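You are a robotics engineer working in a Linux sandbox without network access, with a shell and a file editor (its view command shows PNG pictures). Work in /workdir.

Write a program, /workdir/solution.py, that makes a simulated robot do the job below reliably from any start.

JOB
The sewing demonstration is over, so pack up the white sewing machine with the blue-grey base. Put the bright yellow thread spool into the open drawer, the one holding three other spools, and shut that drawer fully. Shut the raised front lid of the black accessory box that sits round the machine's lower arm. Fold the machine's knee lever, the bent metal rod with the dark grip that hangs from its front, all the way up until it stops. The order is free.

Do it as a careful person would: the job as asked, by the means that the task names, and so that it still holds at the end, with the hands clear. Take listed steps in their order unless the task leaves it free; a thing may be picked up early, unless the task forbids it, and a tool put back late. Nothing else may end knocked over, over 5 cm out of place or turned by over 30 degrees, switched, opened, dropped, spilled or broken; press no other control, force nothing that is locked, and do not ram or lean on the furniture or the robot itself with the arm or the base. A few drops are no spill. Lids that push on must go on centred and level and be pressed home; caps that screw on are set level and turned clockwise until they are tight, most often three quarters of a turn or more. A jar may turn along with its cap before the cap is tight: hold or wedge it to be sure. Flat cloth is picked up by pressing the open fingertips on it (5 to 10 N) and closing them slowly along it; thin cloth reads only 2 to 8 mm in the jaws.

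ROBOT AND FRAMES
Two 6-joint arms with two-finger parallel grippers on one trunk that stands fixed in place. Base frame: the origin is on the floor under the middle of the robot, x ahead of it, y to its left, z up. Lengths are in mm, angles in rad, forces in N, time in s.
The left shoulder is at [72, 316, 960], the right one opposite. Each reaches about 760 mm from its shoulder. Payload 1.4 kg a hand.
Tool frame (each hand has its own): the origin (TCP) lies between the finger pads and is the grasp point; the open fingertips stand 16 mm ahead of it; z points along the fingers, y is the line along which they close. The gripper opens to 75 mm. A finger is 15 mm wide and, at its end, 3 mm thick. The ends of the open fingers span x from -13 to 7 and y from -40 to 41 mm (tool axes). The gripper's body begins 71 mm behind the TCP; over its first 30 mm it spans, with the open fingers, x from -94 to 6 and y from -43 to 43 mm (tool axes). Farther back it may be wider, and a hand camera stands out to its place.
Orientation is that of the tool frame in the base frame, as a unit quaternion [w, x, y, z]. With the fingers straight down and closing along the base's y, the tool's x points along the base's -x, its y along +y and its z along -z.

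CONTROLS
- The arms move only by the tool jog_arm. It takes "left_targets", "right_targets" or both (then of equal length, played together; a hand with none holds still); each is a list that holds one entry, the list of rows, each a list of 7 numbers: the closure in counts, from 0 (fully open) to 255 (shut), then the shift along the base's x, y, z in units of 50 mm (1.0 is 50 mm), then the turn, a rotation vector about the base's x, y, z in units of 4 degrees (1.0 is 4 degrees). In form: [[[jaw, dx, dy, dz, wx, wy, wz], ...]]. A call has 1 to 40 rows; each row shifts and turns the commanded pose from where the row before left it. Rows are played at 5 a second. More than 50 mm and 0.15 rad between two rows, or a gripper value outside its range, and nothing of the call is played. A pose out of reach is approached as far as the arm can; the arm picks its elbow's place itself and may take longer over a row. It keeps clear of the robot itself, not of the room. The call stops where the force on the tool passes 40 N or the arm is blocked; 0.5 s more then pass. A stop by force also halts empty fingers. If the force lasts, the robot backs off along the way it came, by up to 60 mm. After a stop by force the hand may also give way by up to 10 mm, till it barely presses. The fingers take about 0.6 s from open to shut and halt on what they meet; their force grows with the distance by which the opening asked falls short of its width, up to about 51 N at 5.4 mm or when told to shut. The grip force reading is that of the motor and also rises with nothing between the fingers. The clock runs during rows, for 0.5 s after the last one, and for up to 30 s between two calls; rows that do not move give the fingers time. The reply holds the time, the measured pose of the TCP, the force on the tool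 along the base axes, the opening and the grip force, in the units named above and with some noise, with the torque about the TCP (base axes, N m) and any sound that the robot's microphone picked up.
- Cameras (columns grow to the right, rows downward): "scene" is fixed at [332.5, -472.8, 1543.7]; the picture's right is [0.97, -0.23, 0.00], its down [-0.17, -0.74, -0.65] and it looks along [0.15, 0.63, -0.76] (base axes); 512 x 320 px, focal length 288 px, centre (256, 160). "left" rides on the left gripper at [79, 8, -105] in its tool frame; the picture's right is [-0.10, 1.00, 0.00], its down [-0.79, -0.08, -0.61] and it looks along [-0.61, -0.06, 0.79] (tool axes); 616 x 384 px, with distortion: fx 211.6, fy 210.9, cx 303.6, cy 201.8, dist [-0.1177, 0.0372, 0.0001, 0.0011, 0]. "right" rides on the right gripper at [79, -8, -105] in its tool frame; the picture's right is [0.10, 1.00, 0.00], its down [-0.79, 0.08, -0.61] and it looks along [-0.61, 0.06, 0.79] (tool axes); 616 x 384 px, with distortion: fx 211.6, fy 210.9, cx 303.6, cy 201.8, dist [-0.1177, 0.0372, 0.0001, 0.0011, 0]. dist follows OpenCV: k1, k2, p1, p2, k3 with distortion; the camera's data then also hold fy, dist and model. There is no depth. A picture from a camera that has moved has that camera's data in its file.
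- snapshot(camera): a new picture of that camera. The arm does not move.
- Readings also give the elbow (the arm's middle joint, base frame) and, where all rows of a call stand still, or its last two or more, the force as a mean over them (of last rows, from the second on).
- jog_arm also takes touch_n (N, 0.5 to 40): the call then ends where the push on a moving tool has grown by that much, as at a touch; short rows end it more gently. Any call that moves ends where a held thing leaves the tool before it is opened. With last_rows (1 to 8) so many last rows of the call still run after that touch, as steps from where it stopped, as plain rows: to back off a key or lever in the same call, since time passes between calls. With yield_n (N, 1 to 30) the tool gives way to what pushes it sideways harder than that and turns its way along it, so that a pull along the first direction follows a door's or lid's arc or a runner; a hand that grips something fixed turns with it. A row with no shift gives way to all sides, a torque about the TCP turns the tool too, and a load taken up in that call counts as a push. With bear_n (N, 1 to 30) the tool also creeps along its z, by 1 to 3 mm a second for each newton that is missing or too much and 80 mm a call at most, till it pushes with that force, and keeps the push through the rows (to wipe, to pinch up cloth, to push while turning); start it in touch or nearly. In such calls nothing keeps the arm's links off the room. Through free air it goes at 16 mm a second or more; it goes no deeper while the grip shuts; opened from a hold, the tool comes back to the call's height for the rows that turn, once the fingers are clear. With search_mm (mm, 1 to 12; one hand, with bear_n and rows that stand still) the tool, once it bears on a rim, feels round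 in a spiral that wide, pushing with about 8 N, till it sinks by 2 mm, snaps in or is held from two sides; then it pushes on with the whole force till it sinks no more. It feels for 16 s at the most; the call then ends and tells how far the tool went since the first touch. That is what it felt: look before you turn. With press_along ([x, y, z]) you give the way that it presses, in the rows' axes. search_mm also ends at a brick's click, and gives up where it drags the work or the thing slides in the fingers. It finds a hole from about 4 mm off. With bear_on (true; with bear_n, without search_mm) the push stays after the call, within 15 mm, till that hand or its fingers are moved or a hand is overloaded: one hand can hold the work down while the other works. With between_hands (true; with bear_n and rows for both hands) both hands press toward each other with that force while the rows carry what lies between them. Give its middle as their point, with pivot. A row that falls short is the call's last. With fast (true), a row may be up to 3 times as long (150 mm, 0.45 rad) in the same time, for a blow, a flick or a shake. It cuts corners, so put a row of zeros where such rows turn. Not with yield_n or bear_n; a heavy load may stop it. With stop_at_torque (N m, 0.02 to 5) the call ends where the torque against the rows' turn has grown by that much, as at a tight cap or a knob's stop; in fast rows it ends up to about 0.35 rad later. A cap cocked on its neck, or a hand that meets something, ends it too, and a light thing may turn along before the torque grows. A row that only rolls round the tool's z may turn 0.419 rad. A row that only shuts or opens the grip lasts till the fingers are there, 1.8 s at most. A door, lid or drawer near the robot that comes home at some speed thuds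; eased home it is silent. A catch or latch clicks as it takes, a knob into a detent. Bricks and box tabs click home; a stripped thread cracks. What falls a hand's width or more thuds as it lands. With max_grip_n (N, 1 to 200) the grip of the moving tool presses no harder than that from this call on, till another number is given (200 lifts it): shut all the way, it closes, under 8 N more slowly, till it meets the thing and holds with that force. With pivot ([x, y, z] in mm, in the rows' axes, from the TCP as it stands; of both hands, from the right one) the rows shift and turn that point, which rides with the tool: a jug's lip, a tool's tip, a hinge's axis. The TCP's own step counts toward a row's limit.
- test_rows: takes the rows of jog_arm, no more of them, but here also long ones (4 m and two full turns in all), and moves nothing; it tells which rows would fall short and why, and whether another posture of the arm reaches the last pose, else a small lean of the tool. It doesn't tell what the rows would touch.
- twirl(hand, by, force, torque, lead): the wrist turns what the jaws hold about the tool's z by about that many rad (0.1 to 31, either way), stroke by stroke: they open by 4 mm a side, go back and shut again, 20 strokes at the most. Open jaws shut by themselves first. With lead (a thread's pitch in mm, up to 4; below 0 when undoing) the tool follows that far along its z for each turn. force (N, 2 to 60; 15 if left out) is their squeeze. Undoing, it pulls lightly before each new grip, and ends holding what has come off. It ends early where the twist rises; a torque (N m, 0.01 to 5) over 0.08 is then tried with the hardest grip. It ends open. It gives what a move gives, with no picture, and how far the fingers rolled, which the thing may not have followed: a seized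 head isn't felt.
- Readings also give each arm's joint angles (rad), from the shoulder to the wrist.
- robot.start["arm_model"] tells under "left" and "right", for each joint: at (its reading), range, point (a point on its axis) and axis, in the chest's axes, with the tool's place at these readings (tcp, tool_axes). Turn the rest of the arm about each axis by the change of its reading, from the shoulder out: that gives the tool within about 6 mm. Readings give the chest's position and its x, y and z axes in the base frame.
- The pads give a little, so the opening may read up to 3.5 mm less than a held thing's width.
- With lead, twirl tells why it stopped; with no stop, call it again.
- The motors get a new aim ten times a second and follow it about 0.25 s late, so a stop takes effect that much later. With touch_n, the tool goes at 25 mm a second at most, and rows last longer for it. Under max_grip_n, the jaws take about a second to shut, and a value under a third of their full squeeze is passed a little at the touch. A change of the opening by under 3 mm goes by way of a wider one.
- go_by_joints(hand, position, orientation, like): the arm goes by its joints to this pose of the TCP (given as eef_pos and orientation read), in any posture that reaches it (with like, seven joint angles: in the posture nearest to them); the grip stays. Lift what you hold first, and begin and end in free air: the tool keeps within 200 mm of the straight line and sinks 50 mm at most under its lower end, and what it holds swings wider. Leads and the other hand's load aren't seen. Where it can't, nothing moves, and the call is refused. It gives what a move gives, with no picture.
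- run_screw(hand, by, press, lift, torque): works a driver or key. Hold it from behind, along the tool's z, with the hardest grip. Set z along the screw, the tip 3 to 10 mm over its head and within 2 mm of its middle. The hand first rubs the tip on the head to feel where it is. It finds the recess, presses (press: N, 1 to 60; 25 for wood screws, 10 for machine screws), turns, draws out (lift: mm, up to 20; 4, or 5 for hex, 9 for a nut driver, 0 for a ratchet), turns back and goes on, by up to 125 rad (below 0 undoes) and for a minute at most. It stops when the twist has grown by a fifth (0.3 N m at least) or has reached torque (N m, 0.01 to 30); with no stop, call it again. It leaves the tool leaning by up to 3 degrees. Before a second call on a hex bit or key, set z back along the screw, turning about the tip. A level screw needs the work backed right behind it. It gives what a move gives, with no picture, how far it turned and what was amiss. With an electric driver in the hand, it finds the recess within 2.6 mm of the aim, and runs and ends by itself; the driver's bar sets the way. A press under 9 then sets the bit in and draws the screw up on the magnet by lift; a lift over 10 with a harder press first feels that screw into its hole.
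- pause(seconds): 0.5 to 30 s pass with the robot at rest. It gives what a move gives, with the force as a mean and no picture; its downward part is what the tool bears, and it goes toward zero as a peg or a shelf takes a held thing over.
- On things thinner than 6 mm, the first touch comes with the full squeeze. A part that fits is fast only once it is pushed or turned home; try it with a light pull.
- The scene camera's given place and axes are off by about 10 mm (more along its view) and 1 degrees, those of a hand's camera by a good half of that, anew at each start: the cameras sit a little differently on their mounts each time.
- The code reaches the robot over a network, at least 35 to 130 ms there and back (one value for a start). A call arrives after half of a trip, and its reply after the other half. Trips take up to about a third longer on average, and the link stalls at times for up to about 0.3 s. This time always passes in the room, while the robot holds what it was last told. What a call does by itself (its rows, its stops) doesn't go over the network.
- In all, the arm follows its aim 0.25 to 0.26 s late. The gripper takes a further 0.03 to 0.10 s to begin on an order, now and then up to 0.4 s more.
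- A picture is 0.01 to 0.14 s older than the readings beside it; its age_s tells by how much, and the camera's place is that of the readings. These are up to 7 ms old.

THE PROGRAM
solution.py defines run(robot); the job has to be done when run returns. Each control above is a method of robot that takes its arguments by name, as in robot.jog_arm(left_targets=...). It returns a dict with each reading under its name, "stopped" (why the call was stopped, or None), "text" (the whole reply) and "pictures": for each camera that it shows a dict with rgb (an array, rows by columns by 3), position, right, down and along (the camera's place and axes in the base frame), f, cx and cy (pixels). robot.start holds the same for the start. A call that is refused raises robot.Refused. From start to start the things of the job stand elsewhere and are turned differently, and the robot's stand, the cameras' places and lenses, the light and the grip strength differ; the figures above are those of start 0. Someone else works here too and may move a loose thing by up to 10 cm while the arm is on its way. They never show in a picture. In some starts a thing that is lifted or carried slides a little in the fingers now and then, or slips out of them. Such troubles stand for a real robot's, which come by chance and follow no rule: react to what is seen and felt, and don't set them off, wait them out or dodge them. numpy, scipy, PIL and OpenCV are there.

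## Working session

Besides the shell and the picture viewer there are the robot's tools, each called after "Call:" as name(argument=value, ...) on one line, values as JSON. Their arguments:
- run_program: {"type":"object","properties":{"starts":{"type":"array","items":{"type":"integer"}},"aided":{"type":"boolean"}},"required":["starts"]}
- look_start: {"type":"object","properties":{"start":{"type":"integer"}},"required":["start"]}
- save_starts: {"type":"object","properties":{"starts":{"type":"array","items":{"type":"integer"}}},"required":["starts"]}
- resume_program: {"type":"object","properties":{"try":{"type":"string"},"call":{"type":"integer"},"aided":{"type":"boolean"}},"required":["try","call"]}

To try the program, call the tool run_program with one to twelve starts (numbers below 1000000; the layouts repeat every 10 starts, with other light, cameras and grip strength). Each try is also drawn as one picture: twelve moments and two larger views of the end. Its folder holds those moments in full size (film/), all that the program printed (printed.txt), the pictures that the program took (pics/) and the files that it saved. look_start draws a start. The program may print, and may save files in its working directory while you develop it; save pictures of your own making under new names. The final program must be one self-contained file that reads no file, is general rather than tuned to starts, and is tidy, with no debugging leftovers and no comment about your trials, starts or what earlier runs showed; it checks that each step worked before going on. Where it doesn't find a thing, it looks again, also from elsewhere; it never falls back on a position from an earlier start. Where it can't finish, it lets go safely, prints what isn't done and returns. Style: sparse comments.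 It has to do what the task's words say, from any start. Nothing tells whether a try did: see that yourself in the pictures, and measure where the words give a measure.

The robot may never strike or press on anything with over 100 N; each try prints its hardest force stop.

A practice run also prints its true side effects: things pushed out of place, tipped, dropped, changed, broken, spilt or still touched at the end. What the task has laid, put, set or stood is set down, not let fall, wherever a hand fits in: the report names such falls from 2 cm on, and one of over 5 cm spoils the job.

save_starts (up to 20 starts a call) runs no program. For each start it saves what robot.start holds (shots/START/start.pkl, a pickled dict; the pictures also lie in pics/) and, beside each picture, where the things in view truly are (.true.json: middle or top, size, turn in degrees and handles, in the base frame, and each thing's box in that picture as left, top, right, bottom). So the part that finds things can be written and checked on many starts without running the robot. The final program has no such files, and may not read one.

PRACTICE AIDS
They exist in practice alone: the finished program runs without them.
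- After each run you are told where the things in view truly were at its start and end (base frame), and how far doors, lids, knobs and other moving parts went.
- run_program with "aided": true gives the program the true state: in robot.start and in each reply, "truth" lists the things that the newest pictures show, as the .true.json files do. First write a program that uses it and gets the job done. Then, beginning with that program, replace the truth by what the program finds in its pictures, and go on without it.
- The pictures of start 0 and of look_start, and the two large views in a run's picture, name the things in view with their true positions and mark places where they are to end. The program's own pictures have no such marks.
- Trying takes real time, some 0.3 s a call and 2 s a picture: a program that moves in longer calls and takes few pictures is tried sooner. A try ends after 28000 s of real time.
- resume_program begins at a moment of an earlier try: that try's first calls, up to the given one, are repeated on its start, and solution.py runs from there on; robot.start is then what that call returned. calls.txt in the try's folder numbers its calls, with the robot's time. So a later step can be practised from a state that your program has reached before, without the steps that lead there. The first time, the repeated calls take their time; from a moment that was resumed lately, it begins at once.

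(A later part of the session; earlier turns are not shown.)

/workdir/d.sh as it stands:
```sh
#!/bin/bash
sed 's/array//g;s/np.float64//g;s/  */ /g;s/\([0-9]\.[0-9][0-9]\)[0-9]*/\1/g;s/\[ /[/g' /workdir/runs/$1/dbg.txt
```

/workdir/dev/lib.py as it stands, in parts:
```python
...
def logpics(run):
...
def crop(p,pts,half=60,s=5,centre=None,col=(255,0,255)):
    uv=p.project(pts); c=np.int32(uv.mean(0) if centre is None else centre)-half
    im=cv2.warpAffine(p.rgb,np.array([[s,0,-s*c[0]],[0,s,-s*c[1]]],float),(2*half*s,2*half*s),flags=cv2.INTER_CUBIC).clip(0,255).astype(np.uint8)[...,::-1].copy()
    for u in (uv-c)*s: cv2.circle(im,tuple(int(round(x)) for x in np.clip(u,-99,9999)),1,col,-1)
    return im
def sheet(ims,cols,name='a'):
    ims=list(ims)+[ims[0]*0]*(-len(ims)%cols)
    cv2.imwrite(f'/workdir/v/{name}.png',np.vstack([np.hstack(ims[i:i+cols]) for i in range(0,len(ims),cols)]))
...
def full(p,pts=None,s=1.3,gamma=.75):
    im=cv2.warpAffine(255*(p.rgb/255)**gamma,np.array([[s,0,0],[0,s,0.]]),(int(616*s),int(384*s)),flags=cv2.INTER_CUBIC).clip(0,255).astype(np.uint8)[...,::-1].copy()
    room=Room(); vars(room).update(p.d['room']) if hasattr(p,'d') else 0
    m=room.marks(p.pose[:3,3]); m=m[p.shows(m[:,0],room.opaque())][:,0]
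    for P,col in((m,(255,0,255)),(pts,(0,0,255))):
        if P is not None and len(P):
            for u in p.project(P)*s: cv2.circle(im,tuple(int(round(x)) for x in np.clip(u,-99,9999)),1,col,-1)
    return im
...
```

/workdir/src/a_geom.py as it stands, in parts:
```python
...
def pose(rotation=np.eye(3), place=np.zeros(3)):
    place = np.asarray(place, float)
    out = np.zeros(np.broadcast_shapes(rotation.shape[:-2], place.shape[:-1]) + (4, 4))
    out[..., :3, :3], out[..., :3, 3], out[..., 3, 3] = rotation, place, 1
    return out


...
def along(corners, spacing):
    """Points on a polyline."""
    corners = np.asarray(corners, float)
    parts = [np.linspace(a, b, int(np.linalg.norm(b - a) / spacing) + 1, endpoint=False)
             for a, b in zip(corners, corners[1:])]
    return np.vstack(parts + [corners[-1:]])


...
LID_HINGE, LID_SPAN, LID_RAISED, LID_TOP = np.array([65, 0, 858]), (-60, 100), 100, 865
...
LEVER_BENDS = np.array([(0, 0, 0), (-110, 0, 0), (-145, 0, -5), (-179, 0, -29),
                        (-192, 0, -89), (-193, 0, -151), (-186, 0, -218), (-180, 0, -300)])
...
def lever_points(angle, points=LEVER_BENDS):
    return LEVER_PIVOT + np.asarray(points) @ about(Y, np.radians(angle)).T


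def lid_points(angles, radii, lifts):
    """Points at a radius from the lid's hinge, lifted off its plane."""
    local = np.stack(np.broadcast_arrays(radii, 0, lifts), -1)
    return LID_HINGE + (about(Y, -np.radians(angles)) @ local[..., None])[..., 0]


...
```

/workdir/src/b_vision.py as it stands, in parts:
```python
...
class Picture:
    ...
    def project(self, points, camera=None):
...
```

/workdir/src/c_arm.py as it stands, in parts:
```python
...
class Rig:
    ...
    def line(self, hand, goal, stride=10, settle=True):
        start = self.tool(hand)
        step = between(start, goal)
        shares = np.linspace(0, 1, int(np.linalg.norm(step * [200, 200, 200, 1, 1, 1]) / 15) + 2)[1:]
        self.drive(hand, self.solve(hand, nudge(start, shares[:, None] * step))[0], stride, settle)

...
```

Call:
run_program(starts=[6,7,8,9,10,11,13])

```text
start 6: the program ran to its end; ended at 343 s after 166 calls; force stops 0; side effects: none; picture: runs/013_start6/film.png
truly, at the start (base frame, mm): thread spool middle [489.0, 347.0, 833.0], turned -178.0 degrees; notions drawer top [593.0, 213.0, 634.0], turned -45.0 degrees; notions drawer middle [590.0, 210.0, 665.0], slid to 150.0 (shut 0.0, open 270.0); accessory box front lid middle [619.0, 268.0, 875.0], turned to 100.0 degrees (shut 0.0, open 100.0); folding knee lever arm middle [758.0, 91.0, 851.0], turned to -0.0 degrees (shut 0.0, open 80.0); blind stitch box middle [233.0, 664.0, 912.0], turned -45.0 degrees; blind stitch box lid middle [233.0, 664.0, 917.0], turned -45.0 degrees; buttonhole kit box lid middle [209.0, 685.0, 864.0], turned -45.0 degrees; lamp holder middle [387.0, 659.0, 850.0], turned -45.0 degrees; safety glasses middle [460.0, 565.0, 818.0], turned -142.0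 degrees; leather offcut middle [552.0, 431.0, 812.0], turned -45.0 degrees; divided tub middle [74.0, 852.0, 872.0], turned -45.0 degrees; leather patch middle [554.0, 430.0, 809.0], turned -45.0 degrees; socket holder middle [538.0, 660.0, 812.0], turned -45.0 degrees; sealed foot pack middle [441.0, 820.0, 891.0], turned -45.0 degrees; small parts bag middle [276.0, 916.0, 880.0]
truly, at the end (base frame, mm): notions drawer middle [696.0, 316.0, 665.0], slid to -0.0 (shut 0.0, open 270.0); accessory box front lid middle [638.0, 289.0, 863.0], turned to -0.0 degrees (shut 0.0, open 100.0); folding knee lever arm middle [782.0, 117.0, 893.0], turned to 80.0 degrees (shut 0.0, open 80.0); blind stitch box lid middle [233.0, 664.0, 917.0], turned -45.0 degrees; clamp lamp shade middle [510.0, 486.0, 1264.0], turned to 0.0 degrees (shut -30.0, open 30.0); buttonhole kit box lid middle [209.0, 685.0, 864.0], turned -45.0 degrees; safety glasses middle [460.0, 565.0, 818.0], turned -142.0 degrees; thread tension dial middle [621.0, 386.0, 1045.0], turned to 90.0 degrees (shut 0.0, open 180.0); thread take-up lever middle [617.0, 333.0, 1061.0], slid to 0.1 (shut -2.0, open 30.0); lamp holder middle [387.0, 659.0, 850.0], turned -45.0 degrees; leather offcut middle [552.0, 432.0, 812.0], turned -45.0 degrees; leather patch middle [554.0, 431.0, 809.0], turned -45.0 degrees; needle bar middle [653.0, 354.0, 953.0], slid to 0.1 (shut -2.0, open 28.0); presser foot middle [660.0, 363.0, 918.0], slid to -0.0 (shut 0.0, open 12.0)
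truly, parts that move: notions drawer slides from 0 (shut) to 270 (open) mm: 150 at the start, -0 to 264.4 on the way, -0 at the end; accessory box front lid turns from 0 (shut) to 100 (open) degrees: 100 at the start, -0 to 100 on the way, -0 at the end; folding knee lever arm turns from 0 (shut) to 80 (open) degrees: -0 at the start, -0 to 80 on the way, 80 at the end; clamp lamp shade turns from -30 (shut) to 30 (open) degrees: 0 at the start, 0 to 0 on the way, 0 at the end; presser foot slides from 0 (shut) to 12 (open) mm: -0 at the start, -0 to -0 on the way, -0 at the end; stitch width slider slides from 0 (shut) to 62 (open) mm: 0 at the start, 0 to 0 on the way, 0 at the end; bobbin cover lid turns from 0 (shut) to 110 (open) degrees: -0 at the start, -0 to -0 on the way, -0 at the end; stitch length lever turns from 0 (shut) to 56 (open) degrees: 0 at the start, 0 to 0.1 on the way, 0.1 at the end

start 7: the program ran to its end; ended at 362 s after 172 calls; force stops 0; side effects: none; picture: runs/013_start7/film.png
truly, at the start (base frame, mm): thread spool middle [743.0, -17.0, 833.0], turned 107.0 degrees; notions drawer middle [716.0, -219.0, 665.0], slid to 150.0 (shut 0.0, open 270.0); accessory box front lid middle [777.0, -199.0, 875.0], turned to 100.0 degrees (shut 0.0, open 100.0); folding knee lever arm middle [751.0, -422.0, 851.0], turned to -0.0 degrees (shut 0.0, open 80.0); knee lever middle [606.0, -422.0, 657.0], turned to -0.0 degrees (shut 0.0, open 12.0); pencil middle [620.0, -230.0, 638.0], turned -87.0 degrees; tape measure middle [670.0, -130.0, 667.0], turned -80.0 degrees; button thread spool middle [710.0, -262.0, 656.0], turned -90.0 degrees; button thread spool middle [700.0, -210.0, 656.0], turned -90.0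 degrees; blind stitch box middle [784.0, 355.0, 912.0], turned -90.0 degrees; blind stitch box lid middle [784.0, 355.0, 917.0], turned -90.0 degrees; button thread spool middle [720.0, -314.0, 656.0], turned -90.0 degrees; buttonhole kit box lid middle [782.0, 387.0, 864.0], turned -90.0 degrees; buttonhole kit box middle [782.0, 387.0, 859.0], turned -90.0 degrees; stitch width slider middle [804.0, -309.0, 1033.0], slid to 0.0 (shut 0.0, open 62.0)
truly, at the end (base frame, mm): thread spool middle [907.0, -199.0, 659.0], turned 115.0 degrees; notions drawer middle [866.0, -219.0, 665.0], slid to -0.0 (shut 0.0, open 270.0); accessory box front lid middle [805.0, -196.0, 863.0], turned to -0.0 degrees (shut 0.0, open 100.0); folding knee lever arm middle [784.0, -420.0, 893.0], turned to 80.0 degrees (shut 0.0, open 80.0); knee lever middle [568.0, -417.0, 1001.0], turned to -0.0 degrees (shut 0.0, open 12.0)
truly, parts that move: notions drawer slides from 0 (shut) to 270 (open) mm: 150 at the start, -0 to 248.8 on the way, -0 at the end; accessory box front lid turns from 0 (shut) to 100 (open) degrees: 100 at the start, -0 to 100 on the way, -0 at the end; folding knee lever arm turns from 0 (shut) to 80 (open) degrees: -0 at the start, -0 to 80 on the way, 80 at the end; knee lever turns from 0 (shut) to 12 (open) degrees: -0 at the start, -0 to -0 on the way, -0 at the end; stitch width slider slides from 0 (shut) to 62 (open) mm: 0 at the start, 0 to 0 on the way, 0 at the end; stitch length lever turns from 0 (shut) to 56 (open) degrees: 0 at the start, 0 to 0.1 on the way, 0.1 at the end; needle bar slides from -2 (shut) to 28 (open) mm: 0.1 at the start, 0.1 to 0.1 on the way, 0.1 at the end; bobbin cover lid turns from 0 (shut) to 110 (open) degrees: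 -0 at the start, -0 to -0 on the way, -0 at the end

start 8: the program ran to its end; ended at 365 s after 171 calls; force stops 0; side effects: none; picture: runs/013_start8/film.png
truly, at the start (base frame, mm): thread spool middle [743.0, -54.0, 833.0], turned -17.0 degrees; notions drawer top [720.0, -219.0, 634.0], turned -90.0 degrees; notions drawer middle [716.0, -219.0, 665.0], slid to 150.0 (shut 0.0, open 270.0); accessory box front lid middle [777.0, -199.0, 875.0], turned to 100.0 degrees (shut 0.0, open 100.0); folding knee lever arm middle [751.0, -422.0, 851.0], turned to -0.0 degrees (shut 0.0, open 80.0); knee lever middle [606.0, -422.0, 657.0], turned to -0.0 degrees (shut 0.0, open 12.0); pencil middle [620.0, -230.0, 638.0], turned -87.0 degrees; button thread spool middle [710.0, -262.0, 656.0], turned -90.0 degrees; blind stitch box middle [784.0, 355.0, 912.0], turned -90.0 degrees; button thread spool middle [700.0, -210.0, 656.0], turned -90.0 degrees; tape measure middle [670.0, -130.0, 667.0], turned -80.0 degrees; blind stitch box lid middle [784.0, 355.0, 917.0], turned -90.0 degrees; buttonhole kit box lid middle [782.0, 387.0, 864.0], turned -90.0 degrees; button thread spool middle [720.0, -314.0, 656.0], turned -90.0 degrees; buttonhole kit box middle [782.0, 387.0, 859.0], turned -90.0 degrees; stitch width slider middle [804.0, -309.0, 1033.0], slid to 0.0 (shut 0.0, open 62.0)
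truly, at the end (base frame, mm): thread spool middle [896.0, -199.0, 659.0], turned 3.0 degrees; notions drawer top [870.0, -219.0, 634.0], turned -90.0 degrees; notions drawer middle [866.0, -219.0, 665.0], slid to -0.0 (shut 0.0, open 270.0); accessory box front lid middle [806.0, -196.0, 863.0], turned to -0.0 degrees (shut 0.0, open 100.0); folding knee lever arm middle [784.0, -419.0, 893.0], turned to 80.0 degrees (shut 0.0, open 80.0); knee lever middle [568.0, -415.0, 1001.0], turned to -0.0 degrees (shut 0.0, open 12.0)
truly, parts that move: notions drawer slides from 0 (shut) to 270 (open) mm: 150 at the start, -0 to 247.1 on the way, -0 at the end; accessory box front lid turns from 0 (shut) to 100 (open) degrees: 100 at the start, -0 to 100 on the way, -0 at the end; folding knee lever arm turns from 0 (shut) to 80 (open) degrees: -0 at the start, -0 to 80 on the way, 80 at the end; knee lever turns from 0 (shut) to 12 (open) degrees: -0 at the start, -0 to -0 on the way, -0 at the end; stitch width slider slides from 0 (shut) to 62 (open) mm: 0 at the start, 0 to 0 on the way, 0 at the end; stitch length lever turns from 0 (shut) to 56 (open) degrees: 0 at the start, 0 to 0.1 on the way, 0.1 at the end; hand wheel turns from 0 (shut) to 360 (open) degrees: 0 at the start, 0 to 0 on the way, 0 at the end; bobbin cover lid turns from 0 (shut) to 110 (open) degrees: -0 at the start, -0 to -0 on the way, -0 at the end

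start 9: the program ran to its end; ended at 685 s after 311 calls; force stops 0; side effects: none; picture: runs/013_start9/film.png
truly, at the start (base frame, mm): thread spool middle [689.0, 122.0, 833.0], turned -103.0 degrees; notions drawer top [670.0, 31.0, 634.0], turned -90.0 degrees; notions drawer middle [666.0, 31.0, 665.0], slid to 150.0 (shut 0.0, open 270.0); accessory box front lid middle [727.0, 51.0, 875.0], turned to 100.0 degrees (shut 0.0, open 100.0); folding knee lever arm middle [701.0, -172.0, 851.0], turned to -0.0 degrees (shut 0.0, open 80.0); knee lever middle [556.0, -172.0, 657.0], turned to -0.0 degrees (shut 0.0, open 12.0); leather strap middle [580.0, -565.0, 801.0], turned -86.0 degrees; repair ticket middle [734.0, -385.0, 801.0], its own corners [[682.0, -353.0, 800.0], [687.0, -423.0, 800.0], [787.0, -416.0, 800.0], [782.0, -346.0, 800.0]], 100% lying open; tape measure middle [620.0, 120.0, 667.0], turned -80.0 degrees; leather strap middle [575.0, -625.0, 801.0], turned -95.0 degrees; leather offcut middle [795.0, 215.0, 812.0], turned -90.0 degrees; leather patch middle [796.0, 213.0, 809.0], turned -90.0 degrees; full bobbin middle [710.0, -578.0, 809.0], turned -90.0 degrees; leather tab middle [560.0, -685.0, 801.0], turned -83.0 degrees; button thread spool middle [670.0, -64.0, 656.0], turned -90.0 degrees; button thread spool middle [650.0, 40.0, 656.0], turned -90.0 degrees
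truly, at the end (base frame, mm): notions drawer middle [816.0, 31.0, 665.0], slid to -0.0 (shut 0.0, open 270.0); accessory box front lid middle [751.0, 52.0, 863.0], turned to -0.0 degrees (shut 0.0, open 100.0); folding knee lever arm middle [731.0, -171.0, 893.0], turned to 80.0 degrees (shut 0.0, open 80.0); knee lever middle [515.0, -169.0, 1001.0], turned to -0.0 degrees (shut 0.0, open 12.0); leather strap middle [580.0, -565.0, 801.0], turned -86.0 degrees
truly, parts that move: notions drawer slides from 0 (shut) to 270 (open) mm: 150 at the start, -0 to 256.2 on the way, -0 at the end; accessory box front lid turns from 0 (shut) to 100 (open) degrees: 100 at the start, -0 to 100 on the way, -0 at the end; folding knee lever arm turns from 0 (shut) to 80 (open) degrees: -0 at the start, -0 to 80 on the way, 80 at the end; knee lever turns from 0 (shut) to 12 (open) degrees: -0 at the start, -0 to 0.1 on the way, -0 at the end; clutch knob turns from 0 (shut) to 60 (open) degrees: 0 at the start, 0 to 0 on the way, 0 at the end; hand wheel turns from 0 (shut) to 360 (open) degrees: 0 at the start, 0 to 0 on the way, 0 at the end; needle bar slides from -2 (shut) to 28 (open) mm: 0.1 at the start, 0.1 to 0.1 on the way, 0.1 at the end; presser foot slides from 0 (shut) to 12 (open) mm: -0 at the start, -0 to -0 on the way, -0 at the end
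Not done: folding the knee lever (the lever is not where it was).

start 10: the program ran to its end; ended at 339 s after 166 calls; force stops 0; side effects: none; picture: runs/013_start10/film.png
truly, at the start (base frame, mm): thread spool middle [436.0, 347.0, 833.0], turned 179.0 degrees; notions drawer top [523.0, 213.0, 634.0], turned -45.0 degrees; notions drawer middle [520.0, 210.0, 665.0], slid to 150.0 (shut 0.0, open 270.0); accessory box front lid middle [548.0, 268.0, 875.0], turned to 100.0 degrees (shut 0.0, open 100.0); folding knee lever arm middle [688.0, 91.0, 851.0], turned to -0.0 degrees (shut 0.0, open 80.0); blind stitch box lid middle [162.0, 664.0, 917.0], turned -45.0 degrees; buttonhole kit box lid middle [138.0, 685.0, 864.0], turned -45.0 degrees; lamp holder middle [317.0, 659.0, 850.0], turned -45.0 degrees; safety glasses middle [389.0, 565.0, 818.0], turned -142.0 degrees; needle bar middle [284.0, 796.0, 942.0], slid to 0.1 (shut -2.0, open 27.0); wrench socket middle [438.0, 631.0, 824.0], turned -45.0 degrees; wrench socket middle [452.0, 616.0, 824.0], turned -45.0 degrees; wrench socket middle [450.0, 642.0, 824.0], turned -45.0 degrees; leather offcut middle [481.0, 431.0, 812.0], turned -45.0 degrees; wrench socket middle [464.0, 628.0, 824.0], turned -45.0 degrees; wrench socket middle [476.0, 640.0, 824.0], turned -45.0 degrees
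truly, at the end (base frame, mm): notions drawer middle [626.0, 316.0, 665.0], slid to -0.0 (shut 0.0, open 270.0); accessory box front lid middle [568.0, 290.0, 863.0], turned to -0.0 degrees (shut 0.0, open 100.0); folding knee lever arm middle [711.0, 118.0, 893.0], turned to 80.0 degrees (shut 0.0, open 80.0); thread take-up lever middle [546.0, 335.0, 1061.0], slid to 0.1 (shut -2.0, open 30.0); thread tension dial middle [551.0, 388.0, 1045.0], turned to 90.0 degrees (shut 0.0, open 180.0); clamp lamp shade middle [439.0, 486.0, 1264.0], turned to 0.0 degrees (shut -30.0, open 30.0); needle bar middle [582.0, 356.0, 953.0], slid to 0.1 (shut -2.0, open 28.0); leather offcut middle [481.0, 432.0, 812.0], turned -45.0 degrees; leather patch middle [484.0, 431.0, 809.0], turned -45.0 degrees; presser foot middle [590.0, 364.0, 918.0], slid to -0.0 (shut 0.0, open 12.0); presser foot lever middle [618.0, 391.0, 975.0], turned to -0.0 degrees (shut 0.0, open 75.0); safety glasses middle [389.0, 565.0, 818.0], turned -142.0 degrees; blind stitch box lid middle [162.0, 664.0, 917.0], turned -45.0 degrees; stitch width slider middle [645.0, 212.0, 1033.0], slid to 0.0 (shut 0.0, open 62.0); bobbin cover lid middle [618.0, 319.0, 889.0], turned to -0.0 degrees (shut 0.0, open 110.0); lamp holder middle [317.0, 659.0, 850.0], turned -45.0 degrees
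truly, parts that move: notions drawer slides from 0 (shut) to 270 (open) mm: 150 at the start, -0 to 262.9 on the way, -0 at the end; accessory box front lid turns from 0 (shut) to 100 (open) degrees: 100 at the start, -0 to 100 on the way, -0 at the end; folding knee lever arm turns from 0 (shut) to 80 (open) degrees: -0 at the start, -0 to 80 on the way, 80 at the end; needle bar slides from -2 (shut) to 27 (open) mm: 0.1 at the start, 0.1 to 0.1 on the way, 0.1 at the end; thread take-up lever slides from -2 (shut) to 30 (open) mm: 0.1 at the start, 0.1 to 0.1 on the way, 0.1 at the end; thread tension dial turns from 0 (shut) to 180 (open) degrees: 90 at the start, 90 to 90 on the way, 90 at the end; clamp lamp shade turns from -30 (shut) to 30 (open) degrees: 0 at the start, 0 to 0 on the way, 0 at the end; presser foot slides from 0 (shut) to 12 (open) mm: -0 at the start, -0 to -0 on the way, -0 at the end

start 11: the program ran to its end; ended at 354 s after 161 calls; force stops 0; side effects: none; picture: runs/013_start11/film.png
truly, at the start (base frame, mm): thread spool middle [743.0, 10.0, 833.0], turned 0.0 degrees; notions drawer middle [716.0, -219.0, 665.0], slid to 150.0 (shut 0.0, open 270.0); accessory box front lid middle [777.0, -199.0, 875.0], turned to 100.0 degrees (shut 0.0, open 100.0); folding knee lever arm middle [751.0, -422.0, 851.0], turned to -0.0 degrees (shut 0.0, open 80.0); knee lever middle [606.0, -422.0, 657.0], turned to -0.0 degrees (shut 0.0, open 12.0); blind stitch box middle [784.0, 355.0, 912.0], turned -90.0 degrees; tape measure middle [670.0, -130.0, 667.0], turned -80.0 degrees; button thread spool middle [710.0, -262.0, 656.0], turned -90.0 degrees; button thread spool middle [700.0, -210.0, 656.0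], turned -90.0 degrees; blind stitch box lid middle [784.0, 355.0, 917.0], turned -90.0 degrees; buttonhole kit box lid middle [782.0, 387.0, 864.0], turned -90.0 degrees; buttonhole kit box middle [782.0, 387.0, 859.0], turned -90.0 degrees; button thread spool middle [720.0, -314.0, 656.0], turned -90.0 degrees; stitch width slider middle [804.0, -309.0, 1033.0], slid to 0.0 (shut 0.0, open 62.0)
truly, at the end (base frame, mm): thread spool middle [903.0, -205.0, 659.0], turned 5.0 degrees; notions drawer middle [866.0, -219.0, 665.0], slid to -0.0 (shut 0.0, open 270.0); accessory box front lid middle [806.0, -197.0, 863.0], turned to -0.0 degrees (shut 0.0, open 100.0); folding knee lever arm middle [787.0, -420.0, 893.0], turned to 80.0 degrees (shut 0.0, open 80.0); knee lever middle [571.0, -419.0, 1001.0], turned to -0.0 degrees (shut 0.0, open 12.0)
truly, parts that move: notions drawer slides from 0 (shut) to 270 (open) mm: 150 at the start, -0 to 247.8 on the way, -0 at the end; accessory box front lid turns from 0 (shut) to 100 (open) degrees: 100 at the start, -0 to 100 on the way, -0 at the end; folding knee lever arm turns from 0 (shut) to 80 (open) degrees: -0 at the start, -0 to 80 on the way, 80 at the end; knee lever turns from 0 (shut) to 12 (open) degrees: -0 at the start, -0 to -0 on the way, -0 at the end; stitch width slider slides from 0 (shut) to 62 (open) mm: 0 at the start, 0 to 0 on the way, 0 at the end; stitch length lever turns from 0 (shut) to 56 (open) degrees: 0 at the start, 0 to 0.1 on the way, 0.1 at the end; hand wheel turns from 0 (shut) to 360 (open) degrees: 0 at the start, 0 to 0 on the way, 0 at the end; clutch knob turns from 0 (shut) to 60 (open) degrees: 0 at the start, 0 to 0 on the way, 0 at the end

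start 13: the program ran to its end; ended at 361 s after 174 calls; force stops 0; side effects: none; picture: runs/013_start13/film.png
truly, at the start (base frame, mm): thread spool middle [489.0, 297.0, 833.0], turned -54.0 degrees; notions drawer top [593.0, 142.0, 634.0], turned -45.0 degrees; notions drawer middle [590.0, 139.0, 665.0], slid to 150.0 (shut 0.0, open 270.0); accessory box front lid middle [619.0, 197.0, 875.0], turned to 100.0 degrees (shut 0.0, open 100.0); folding knee lever arm middle [758.0, 20.0, 851.0], turned to -0.0 degrees (shut 0.0, open 80.0); blind stitch box lid middle [233.0, 593.0, 917.0], turned -45.0 degrees; buttonhole kit box lid middle [209.0, 614.0, 864.0], turned -45.0 degrees; lamp holder middle [387.0, 588.0, 850.0], turned -45.0 degrees; needle bar middle [355.0, 725.0, 942.0], slid to 0.1 (shut -2.0, open 27.0); safety glasses middle [460.0, 494.0, 818.0], turned -142.0 degrees; wrench socket middle [495.0, 574.0, 824.0], turned -45.0 degrees; divided tub middle [74.0, 781.0, 872.0], turned -45.0 degrees; wrench socket middle [509.0, 560.0, 824.0], turned -45.0 degrees; wrench socket middle [506.0, 586.0, 824.0], turned -45.0 degrees; sealed foot pack middle [441.0, 750.0, 891.0], turned -45.0 degrees; hemmer foot middle [259.0, 827.0, 875.0], turned -45.0 degrees
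truly, at the end (base frame, mm): notions drawer middle [696.0, 245.0, 665.0], slid to -0.0 (shut 0.0, open 270.0); accessory box front lid middle [640.0, 216.0, 863.0], turned to -0.0 degrees (shut 0.0, open 100.0); folding knee lever arm middle [785.0, 46.0, 893.0], turned to 80.0 degrees (shut 0.0, open 80.0); blind stitch box lid middle [233.0, 593.0, 917.0], turned -45.0 degrees; buttonhole kit box lid middle [209.0, 614.0, 864.0], turned -45.0 degrees; clamp lamp shade middle [510.0, 415.0, 1264.0], turned to 0.0 degrees (shut -30.0, open 30.0); lamp holder middle [387.0, 588.0, 850.0], turned -45.0 degrees; safety glasses middle [460.0, 494.0, 818.0], turned -142.0 degrees; thread tension dial middle [622.0, 313.0, 1045.0], turned to 90.0 degrees (shut 0.0, open 180.0); leather offcut middle [553.0, 360.0, 812.0], turned -45.0 degrees; thread take-up lever middle [618.0, 260.0, 1061.0], slid to 0.1 (shut -2.0, open 30.0); leather patch middle [555.0, 359.0, 809.0], turned -45.0 degrees; socket holder middle [538.0, 589.0, 812.0], turned -45.0 degrees; sealed foot pack middle [441.0, 750.0, 891.0], turned -45.0 degrees; needle bar middle [653.0, 282.0, 953.0], slid to 0.1 (shut -2.0, open 28.0)
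truly, parts that move: notions drawer slides from 0 (shut) to 270 (open) mm: 150 at the start, -0 to 261.4 on the way, -0 at the end; accessory box front lid turns from 0 (shut) to 100 (open) degrees: 100 at the start, -0 to 100 on the way, -0 at the end; folding knee lever arm turns from 0 (shut) to 80 (open) degrees: -0 at the start, -0 to 80 on the way, 80 at the end; needle bar slides from -2 (shut) to 27 (open) mm: 0.1 at the start, 0.1 to 0.1 on the way, 0.1 at the end; clamp lamp shade turns from -30 (shut) to 30 (open) degrees: 0 at the start, 0 to 0 on the way, 0 at the end; stitch width slider slides from 0 (shut) to 62 (open) mm: 0 at the start, 0 to 0 on the way, 0 at the end; presser foot slides from 0 (shut) to 12 (open) mm: -0 at the start, -0 to -0 on the way, -0 at the end; bobbin cover lid turns from 0 (shut) to 110 (open) degrees: -0 at the start, -0 to -0 on the way, -0 at the end
```

```bash
cd /workdir; for r in runs/013*; do r=${r#runs/}; echo == $r; ./d.sh $r | grep "FAILED\|hold\|left at\|lever angle\|drawer shift\|!!\|setting .*tilt\|rod " | grep -v "heard\|-[0-9.]* tilt" | cut -c1-130; done
```

```text
== 013_start10
34 drawer shift -113.0 0.36 0.18
35 setting left [-53.5 -50.7 1.4 50. -0. 0. ] 13.99 tilt 0.00
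35 setting right [-51.4 -63. 1. 50.4 0. -0.1] 13.93 tilt 0.42
52 hold [0.3 0.1 -0.1] 31.1 0.63 0.82 
52 setting left [-82.9 75.3 -89. 35. 0.2 -0.2] 13.99 tilt 0.01
55 hold [0.6 -0.8 1.3] 31.1 1.54 0.43 
80 left at [-82.5 74.4 658.5]
112 drawer shift 152.0 0.51 0.20
136 lever angle 0.75 0.37 0.14
141 rod 21.2
165 lever angle 81.0 0.24 0.14
== 013_start11
37 drawer shift -98.0 0.37 0.17
38 setting right [-72.7 36.5 48.7 51.9 -3.9 0. ] 13.17 tilt 3.60
61 hold [1.6 -1.8 1.6] 31.3 1.22 1.54 
61 setting right [-59.5 22.3 32.5 55.6 -5.8 -0.2] 4.96 tilt 20.49
64 hold [3.6 -3.8 3.1] 31.3 1.00 3.18 
93 left at [-58.4 22.2 663. ]
113 drawer shift 151.0 0.50 0.20
139 lever angle 0.25 0.34 0.13
143 rod 20.6
160 lever angle 79.75 0.28 0.14
== 013_start13
40 drawer shift -111.0 0.41 0.14
41 setting left [-53.7 2. -1.8 50. -0. 0. ] 13.99 tilt 0.01
41 setting right [-54.2 -39.9 11.8 53.5 -3.3 -0.1] 13.34 tilt 4.33
59 hold [-0.8 1.2 -0.8] 31.0 1.72 0.95 
59 setting left [-84.8 73.8 -96.9 35.1 -0.3 -0.3] 13.99 tilt 0.00
62 hold [6.2 -1.5 0.5] 31.0 1.03 2.20 
94 left at [-84.3 72.6 658.5]
125 drawer shift 152.0 0.52 0.23
146 lever angle 0.5 0.41 0.19
153 rod 8.5
173 lever angle 79.5 0.29 0.15
== 013_start6
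39 drawer shift -115.0 0.37 0.16
40 setting left [-53.6 -13.2 -1.9 50. -0. -0.1] 13.99 tilt 0.01
40 setting right [-81.1 -35.9 26.6 57.1 -3.2 0. ] 8.40 tilt 7.54
58 hold [0.5 -0.2 0.9] 31.3 1.49 0.83 
58 setting left [-86.8 75.2 -92.7 34.8 0.1 -0. ] 13.99 tilt 0.01
61 hold [0.4 -0.9 1.7] 31.3 0.93 0.57 
88 left at [-86.3 72.8 659. ]
119 drawer shift 151.0 0.53 0.21
139 lever angle 0.75 0.39 0.19
143 rod 21.4
165 lever angle 79.75 0.30 0.15
== 013_start7
41 drawer shift -99.0 0.37 0.16
42 setting right [-43. -16.9 3.6 55.6 -9.8 -0.1] 10.78 tilt 9.62
64 hold [-2.5 1.8 -0.6] 31.5 0.79 1.76 
64 setting right [-59.7 22.3 29.2 53.7 -7. -0.1] 8.23 tilt 15.64
67 hold [4.5 -1.6 1.9] 31.5 0.24 1.98 
103 left at [-57.6 21.6 664.4]
125 drawer shift 151.0 0.50 0.21
148 lever angle 0.25 0.36 0.15
155 rod 20.3
171 lever angle 80.0 0.29 0.16
== 013_start8
40 drawer shift -98.0 0.38 0.20
41 setting right [-66.7 23.1 32.7 53.5 1. 0. ] 12.38 tilt 3.54
66 hold [-3.4 -1.2 -0.1] 30.7 5.79 2.16 
66 setting right [-68.8 23.2 37.3 55.2 0.8 0.1] 9.72 tilt 10.13
69 hold [1.7 -0.6 -0. ] 30.7 0.63 0.77 
99 left at [-68.1 23.6 661.5]
121 drawer shift 151.0 0.42 0.21
147 lever angle 0.75 0.34 0.11
154 rod 19.6
170 lever angle 79.75 0.29 0.14
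== 013_start9
36 drawer shift -107.0 0.34 0.21
37 setting left [-46.1 -42. -0.6 52.8 0. -0.1] 13.58 tilt 2.78
37 setting right [-47.9 -37.1 0.7 51.8 0.5 -0. ] 13.72 tilt 1.82
66 hold [1.6 0.8 -0.1] 30.8 1.58 0.97 
66 setting left [-48.5 -11. -2.2 52.7 -2.9 -0.1] 12.51 tilt 9.88
69 hold [3.2 1.4 -1.9] 30.8 0.44 1.32 
102 left at [-47.2 -11. 662.6]
126 drawer shift 151.0 0.48 0.21
146 FAILED the lid is still up
168 FAILED the lid is still up
207 lever angle 0.5 0.33 0.12
214 rod 19.3
229 lever angle 77.0 0.21 0.15
232 lever angle 78.25 0.18 0.16
232 FAILED the lever is not at its stop
239 lever angle 77.5 0.23 0.14
244 rod 21.4
263 lever angle 76.5 0.21 0.14
266 lever angle 77.75 0.17 0.15
269 lever angle 77.0 0.26 0.17
269 FAILED the lever is not at its stop
276 lever angle 77.25 0.23 0.15
280 rod 19.6
293 lever angle 76.25 0.22 0.14
293 FAILED the lever is not at its stop
300 lever angle 79.0 0.20 0.14
303 lever angle 19.75 0.22 0.20
307 lever angle 81.0 0.37 0.17
307 FAILED the lever is not where it was
```

```bash
cd /workdir && ./d.sh 013_start9 | sed -n '/STEP shutting the lid/,$p' | grep -v "heard" | awk '$1<200 || $2!="press"' | cut -c1-150 | head -70; grep "lid gap\|lid tones" runs/01[23]*/dbg.txt | cut -c6-70 | awk '{printf "%s %s", $0, (NR%3?" | ":"\n")}' | sed 's/dbg.txt//g;s/\([0-9]\.[0-9]\)[0-9]*/\1/g;s/  */ /g'; cd dev; python3 - <<'E'
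from lib import *
P=logpics('/workdir/runs/013_start9')
for k,p in enumerate(P):
    if k>14: print(k,p.name,p.pose[:3,3].round(),round(p.share,2),p.d['room']['lid'],p.d['room']['lever'])
E
```

```text
126 STEP shutting the lid
127 hand left {'left': (([-0. , 76.5]), (18.92)), 'right': (([16.1, 79.3]), (-4.54))}
130 look left 0.77 moved [0.2 -0.1 0.1] [0.4 1.2 -0.2]
132 look left 0.73 moved [-0. -0. 0.] [0.2 1.1 0.6]
132 lid tones 60 [5.8 8.4 22.2]
140 press [77.4 -5.7 878.7] -1.68 9.99
141 press [77.5 -5.7 878.4] -0.93 12.80
142 press [78.2 -6. 878.5] -0.64 15.71
142 lid gap 3.24
146 look left 0.86 moved [0.1 -0.1 0.1] [0.5 -0.7 -0.6]
146 lid tones 66 [38.6 62.4 144.3]
146 FAILED the lid is still up
150 hand left {'left': (([-0.1, 76.5]), (18.92)), 'right': (([16.1, 79.4]), (-4.51))}
153 look left 0.75 moved [0.1 -0. -0.1] [-0.1 -0.1 -0.6]
155 look left 0.76 moved [0.1 0. -0.1] [-0.1 0.4 -0.1]
155 lid tones 59 [43.7 100.4 226.8]
163 press [77. -6.4 876.9] 0.51 8.34
164 press [78. -5.3 877.4] 1.03 11.15
164 lid gap 1.91
168 look left 0.86 moved [-0.1 0. 0.1] [0.6 0.4 0.9]
168 lid tones 66 [38.4 60.9 147.8]
168 FAILED the lid is still up
172 hand left {'left': (([-0.1, 76.5]), (18.91)), 'right': (([16. , 79.4]), (-4.48))}
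175 look left 0.79 moved [0.1 0. -0. ] [0. 0.2 -0.5]
177 look left 0.78 moved [0.1 0. -0. ] [0.2 0.4 -0.2]
177 lid tones 59 [41.9 118.5 216. ]
185 press [77.8 -6.8 877.4] -0.18 9.41
186 press [77.9 -6.9 877.6] 0.70 12.12
187 press [78.9 -6.5 877.1] 1.54 15.13
187 lid gap 1.68
191 look left 0.76 moved [0. -0.2 0.1] [0. -0.1 -0.3]
191 lid tones 66 [49.6 80.3 154.7]
191 STEP folding the knee lever
192 hand right {'left': (([0.6, -67.3, -20.4, 81.3, 30. ]), (2.15)), 'right': (([0.9, -19.3, 0.2, 69.4, 30. ]), (16.15))}
204 look right 0.88 moved [-0.2 1.3 -3.4] [-4.7 -0.8 -0.9]
204 look right 0.85 moved [0. 0.2 -0.1] [-0.3 -1.2 0.4]
204 look right 0.89 moved [-0.1 0.4 -0.3] [1.1 0.4 1.5]
204 look right 0.86 moved [-0.1 -0.2 0.3] [2.2 2.5 -0.4]
207 look right 0.89 moved [-0.1 -0.3 -0.1] [-0.8 0.9 1. ]
207 lever angle 0.5 0.33 0.12
214 rod 19.3
229 look right 0.92 moved [0. 0.1 -0.1] [0.1 -0.3 0.1]
229 lever angle 77.0 0.21 0.15
232 look right 0.9 moved [-0.2 0. 0.2] [0.5 1.3 0.9]
232 lever angle 78.25 0.18 0.16
232 FAILED the lever is not at its stop
236 hand right {'left': (([1. , -74. , -0. , 107.4, -0. ]), (16.99)), 'right': (([1. , 53. , 0. , 99.7, -0. ]), (16.99))}
239 look right 0.96 moved [0.1 0. 0.1] [0.4 -0.4 -0.1]
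239 lever angle 77.5 0.23 0.14
244 rod 21.4
263 look right 0.93 moved [0. 0. 0.] [0.4 -0.3 -0.1]
263 lever angle 76.5 0.21 0.14
266 look right 0.95 moved [-0.1 0.1 -0. ] [0. 0.5 0.3]
266 lever angle 77.75 0.17 0.15
269 look right 0.84 moved [0.2 0.3 -0.5] [-0.3 -1.4 -1.1]
269 lever angle 77.0 0.26 0.17
269 FAILED the lever is not at its stop
273 hand right {'left': (([1. , -65.3, 0. , 93.9, 0. ]), (16.99)), 'right': (([1. , -2.9, 0. , 128.3, 0. ]), (16.99))}
276 look right 0.94 moved [-0.2 -0.2 0.5] [0.9 1.4 1.3]
276 lever angle 77.25 0.23 0.15
280 rod 19.6
293 look right 0.93 moved [0. 0. 0.] [0.2 0.3 -0.2]
293 lever angle 76.25 0.22 0.14
293 FAILED the lever is not at its stop
297 hand left {'left': (([1. , -49.5, -0. , 130. , 0. ]), (16.99)), 'right': (([1. , 36.3, -0. , 129. , 0. ]), (16.99))}
300 look left 0.92 moved [-0.6 0.2 0.2] [1. -0.2 2.2]
300 lever angle 79.0 0.20 0.14
303 look left 0.94 moved [-0.1 -0.1 0.1] [-0.2 -0.2 0.6]
303 lever angle 19.75 0.22 0.20
307 look left 0.85 moved [-0. -0.2 0. ] [-0.1 -0.2 0. ]
012_start2/:130 lid tones 60 [10.6 22.3 29. ] | 012_start2/:142 lid gap 1.1 | 012_start2/:146 lid tones 66 [ 94.2 142.4 241.6] 
012_start3/:119 lid tones 45 [ 6.5 9.9 22.9] | 012_start3/:127 lid gap 2.1 | 012_start3/:131 lid tones 66 [ 92.1 140.9 180.8] 
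012_start5/:173 lid tones 53 [ 8.5 19.2 86.9] | 012_start5/:184 lid gap 0.7 | 012_start5/:188 lid tones 66 [ 92.5 171.2 240.4] 
013_start10/:118 lid tones 44 [ 2.6 4.4 18.4] | 013_start10/:128 lid gap 2.0 | 013_start10/:132 lid tones 66 [ 71.7 112.5 145.9] 
013_start11/:119 lid tones 58 [ 4.9 17.9 37.5] | 013_start11/:131 lid gap 2.0 | 013_start11/:135 lid tones 66 [ 88.4 158.3 235.6] 
013_start13/:131 lid tones 50 [ 5.1 7.6 33.5] | 013_start13/:138 lid gap 2.4 | 013_start13/:142 lid tones 66 [ 95.8 143.8 179.2] 
013_start6/:125 lid tones 45 [ 4.5 6.4 33. ] | 013_start6/:131 lid gap 1.9 | 013_start6/:135 lid tones 66 [ 88.6 142.3 172.9] 
013_start7/:132 lid tones 54 [ 5.1 13.7 36.2] | 013_start7/:140 lid gap 3.4 | 013_start7/:144 lid tones 66 [ 79.9 154.2 214.8] 
013_start8/:127 lid tones 55 [ 6.7 16.9 35.1] | 013_start8/:139 lid gap 1.8 | 013_start8/:143 lid tones 66 [105.2 171.1 249. ] 
013_start9/:132 lid tones 60 [ 5.8 8.4 22.2] | 013_start9/:142 lid gap 3.2 | 013_start9/:146 lid tones 66 [ 38.6 62.4 144.3] 
013_start9/:155 lid tones 59 [ 43.7 100.4 226.8] | 013_start9/:164 lid gap 1.9 | 013_start9/:168 lid tones 66 [ 38.4 60.9 147.8] 
013_start9/:177 lid tones 59 [ 41.9 118.5 216. ] | 013_start9/:187 lid gap 1.6 | 013_start9/:191 lid tones 66 [ 49.6 80.3 154.7] 
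15 left [-280.    5.  955.] 0.97 100 0.0
16 left [-455.    7.  655.] 0.67 100 0.0
17 left [-379.    3.  958.] 0.92 100 0.0
18 left [-131.   11.  816.] 0.77 100 0.0
19 left [-131.   11.  816.] 0.73 100 0.0
20 left [-138.    6.  842.] 0.86 100 0.0
21 left [-130.    8.  815.] 0.75 100 0.0
22 left [-130.    8.  815.] 0.76 100 0.0
23 left [-139.    7.  841.] 0.86 100 0.0
24 left [-130.    8.  814.] 0.79 100 0.0
25 left [-130.    8.  814.] 0.78 100 0.0
26 left [-137.    4.  844.] 0.76 100 0.0
27 right [-303. -165. 1057.] 0.88 0 0.0
28 right [-249. -105. 1045.] 0.85 0 0.0
29 right [-329.  -34.  949.] 0.89 0 0.0
30 right [-238. -122.  978.] 0.86 0 0.0
31 right [-273.  -21.  997.] 0.89 0 0.0
32 right [-240.  -20. 1010.] 0.92 0 80.0
33 right [-183.    7.  911.] 0.9 0 80.0
34 right [-243.  -21. 1008.] 0.96 0 78.25
35 right [-241.  -23. 1003.] 0.93 0 80.0
36 right [-173.   -4.  922.] 0.95 0 80.0
37 right [-317.  -17.  907.] 0.84 0 80.0
38 right [-245.  -20. 1010.] 0.94 0 77.0
39 right [-239.  -22. 1005.] 0.93 0 80.0
40 left [-225.    4. 1025.] 0.92 0 76.25
41 left [-148.   50.  937.] 0.94 0 76.25
42 left [-325.  -13.  906.] 0.85 0 76.25
```

```bash
cd /workdir/dev; cat > t26.py <<'E'
from lib import *
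ims=[]
P=logpics('/workdir/runs/013_start9')
pts=(lid_points(LID_RAISED, np.array([20, 25, 30]), 0)[:, None] + np.outer(np.arange(-50, 60, 5), Y)).reshape(-1,3)
for k in (19,20):
    a=crop(P[k],pts,100,3)[::-1,::-1]; ims.append(cv2.resize(a[100:484],(862,537)))
for k in (32,35,40,42):
    ims.append(full(P[k],lever_points(80,along(LEVER_BENDS,20)),s=1.4)[::-1,::-1])
sheet(ims,2)
E
python3 t26.py
```

```text
(no output)
```

View /workdir/v/a.png

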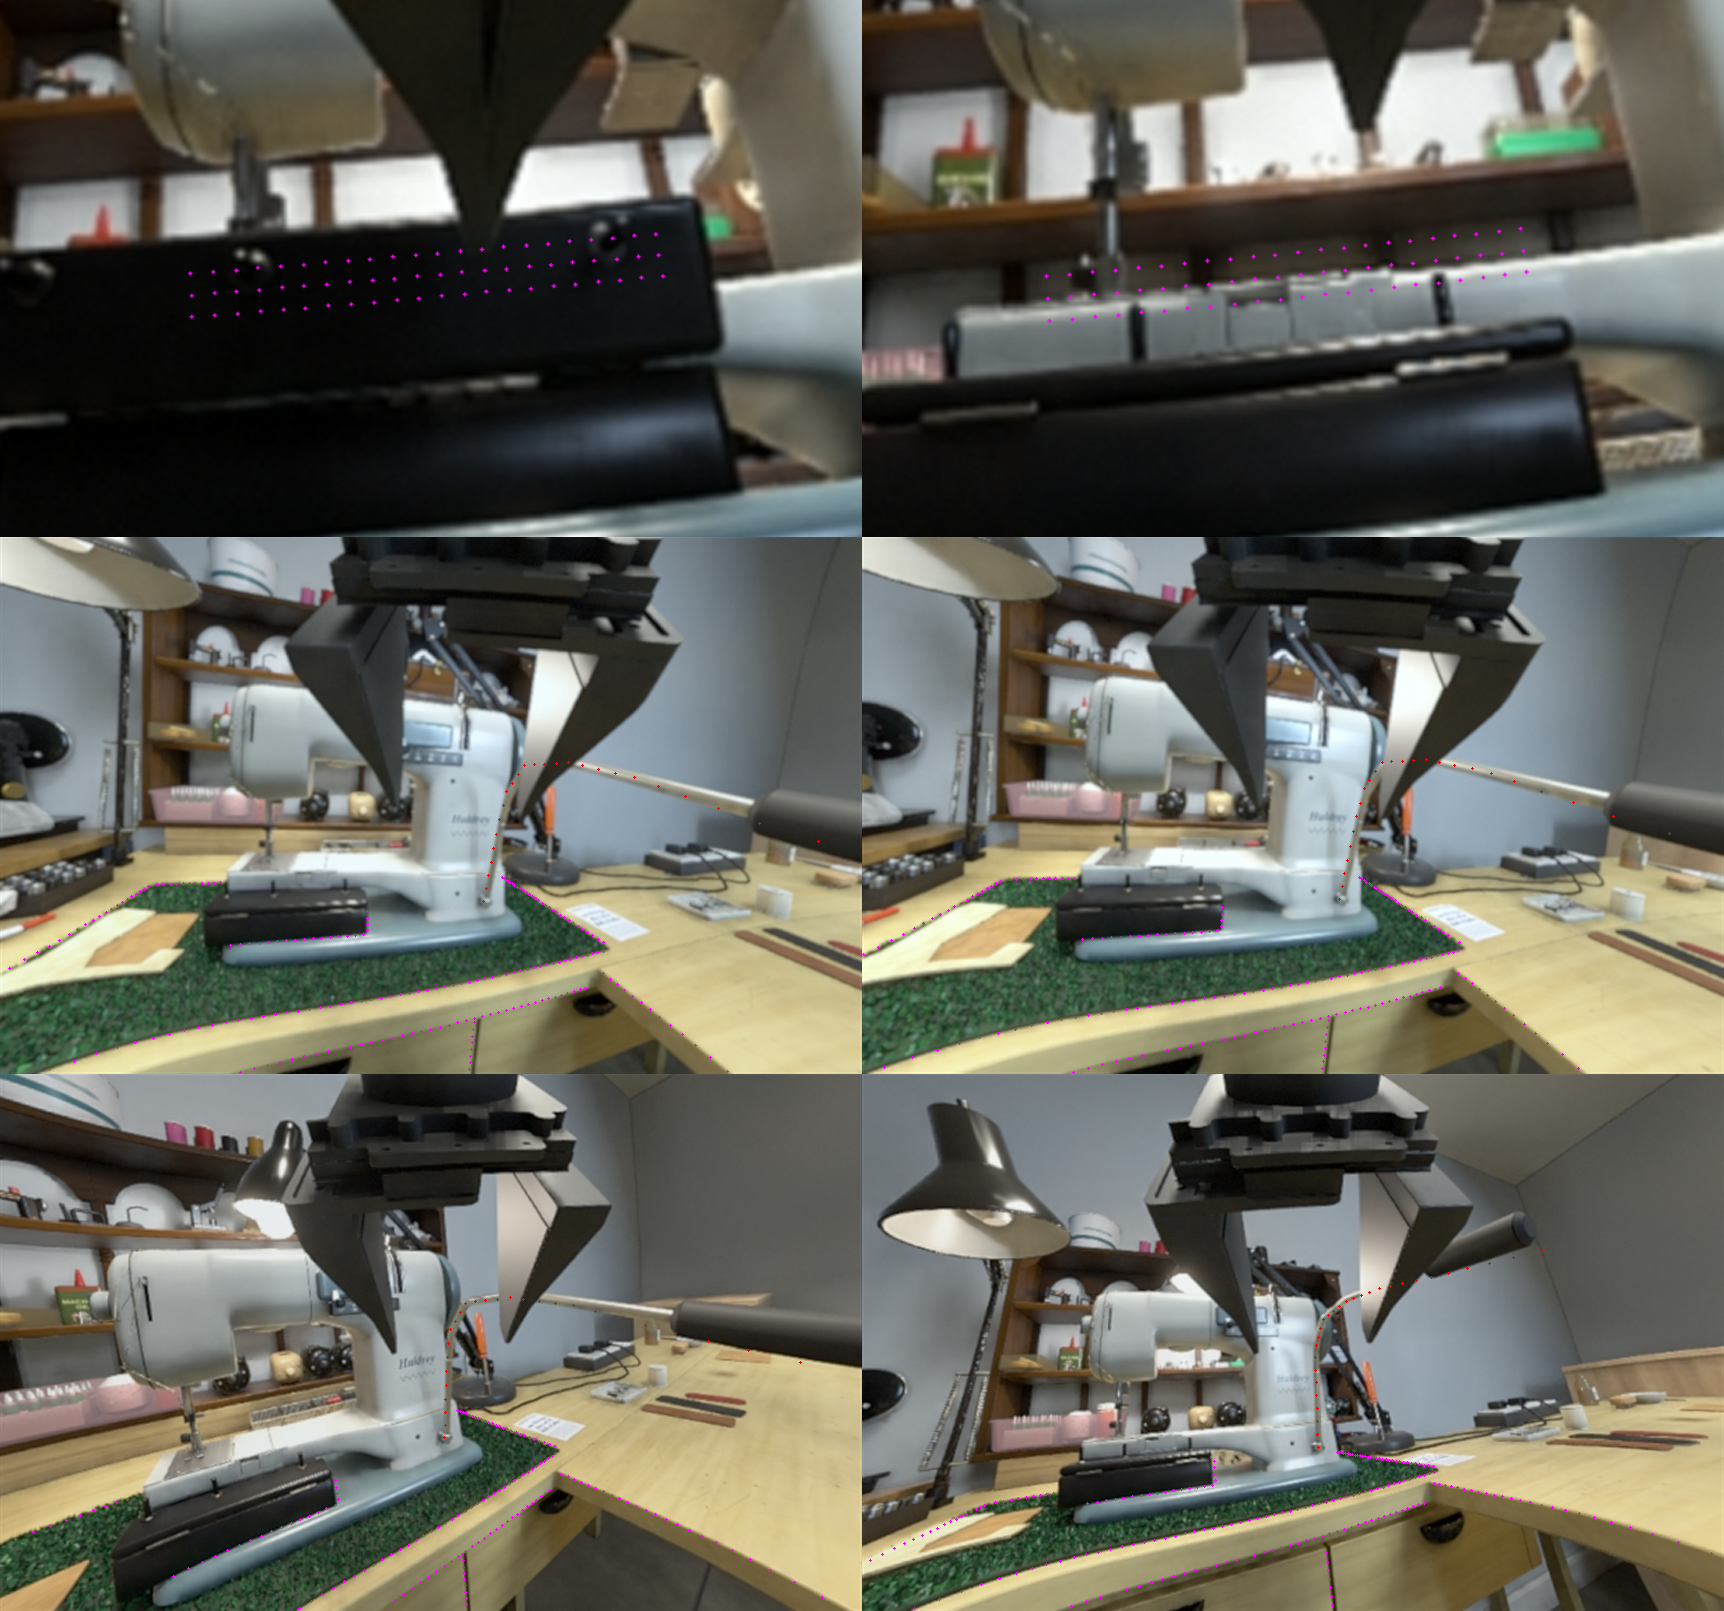

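```bash
cd /workdir/dev; cat > t31.py <<'E'
from lib import *
ims=[]
s=3.5
zs=np.arange(20,-320,-1/s); xs=np.arange(-225,-150,1/s)
G=np.stack(np.broadcast_arrays(xs[:,None],2.0,zs[None,:]),-1)
for r,k,ang in (('013_start6',-1,80),('013_start11',-1,80),('013_start10',-1,80),('013_start9',42,80),('013_start6',-2,0),('013_start11',-2,0),('013_start11',5,0),('013_start10',5,0)):
    p=logpics('/workdir/runs/'+r)[k]; print(r,p.pose[:3,3],p.share)
    W=lever_points(ang,G.reshape(-1,3)).reshape(G.shape)
    im=cv2.remap(p.rgb,p.project(W).astype(np.float32),None,cv2.INTER_CUBIC)
    im=(255*(im.clip(0,255)/255)**.7).astype(np.uint8)[...,::-1].copy()
    for q in along(LEVER_BENDS,10): cv2.circle(im,(int((20-q[2])*s),int((q[0]+225)*s)),2,(0,0,255),-1)
    for z in range(0,-320,-50): cv2.putText(im,str(z),(int((20-z)*s),12),0,.4,(255,0,0)); cv2.line(im,(int((20-z)*s),0),(int((20-z)*s),20),(255,0,0))
    cv2.line(im,(0,int(25*s)),(2000,int(25*s)),(0,255,0))
    ims.append(im)
sheet([cv2.resize(i,None,fx=.75,fy=.75,interpolation=cv2.INTER_AREA) for i in ims],2)
E
python3 t31.py
```

```text
013_start6 [-229.9   -0.5 1033.9] 0.9583333333333334
013_start11 [-220.7   -3.2 1033.4] 0.8448275862068966
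013_start10 [-233.    -6.1 1029.9] 0.8957055214723927
013_start9 [-325.1  -13.2  905.5] 0.8543689320388349
013_start6 [-235.2   10.5 1022.9] 0.9353448275862069
013_start11 [-234.2    3.  1023. ] 0.9492753623188406
013_start11 [-311.5  -86.3  961.7] 0.8994082840236687
013_start10 [-343.4   39.3  968.4] 0.9300291545189504
```

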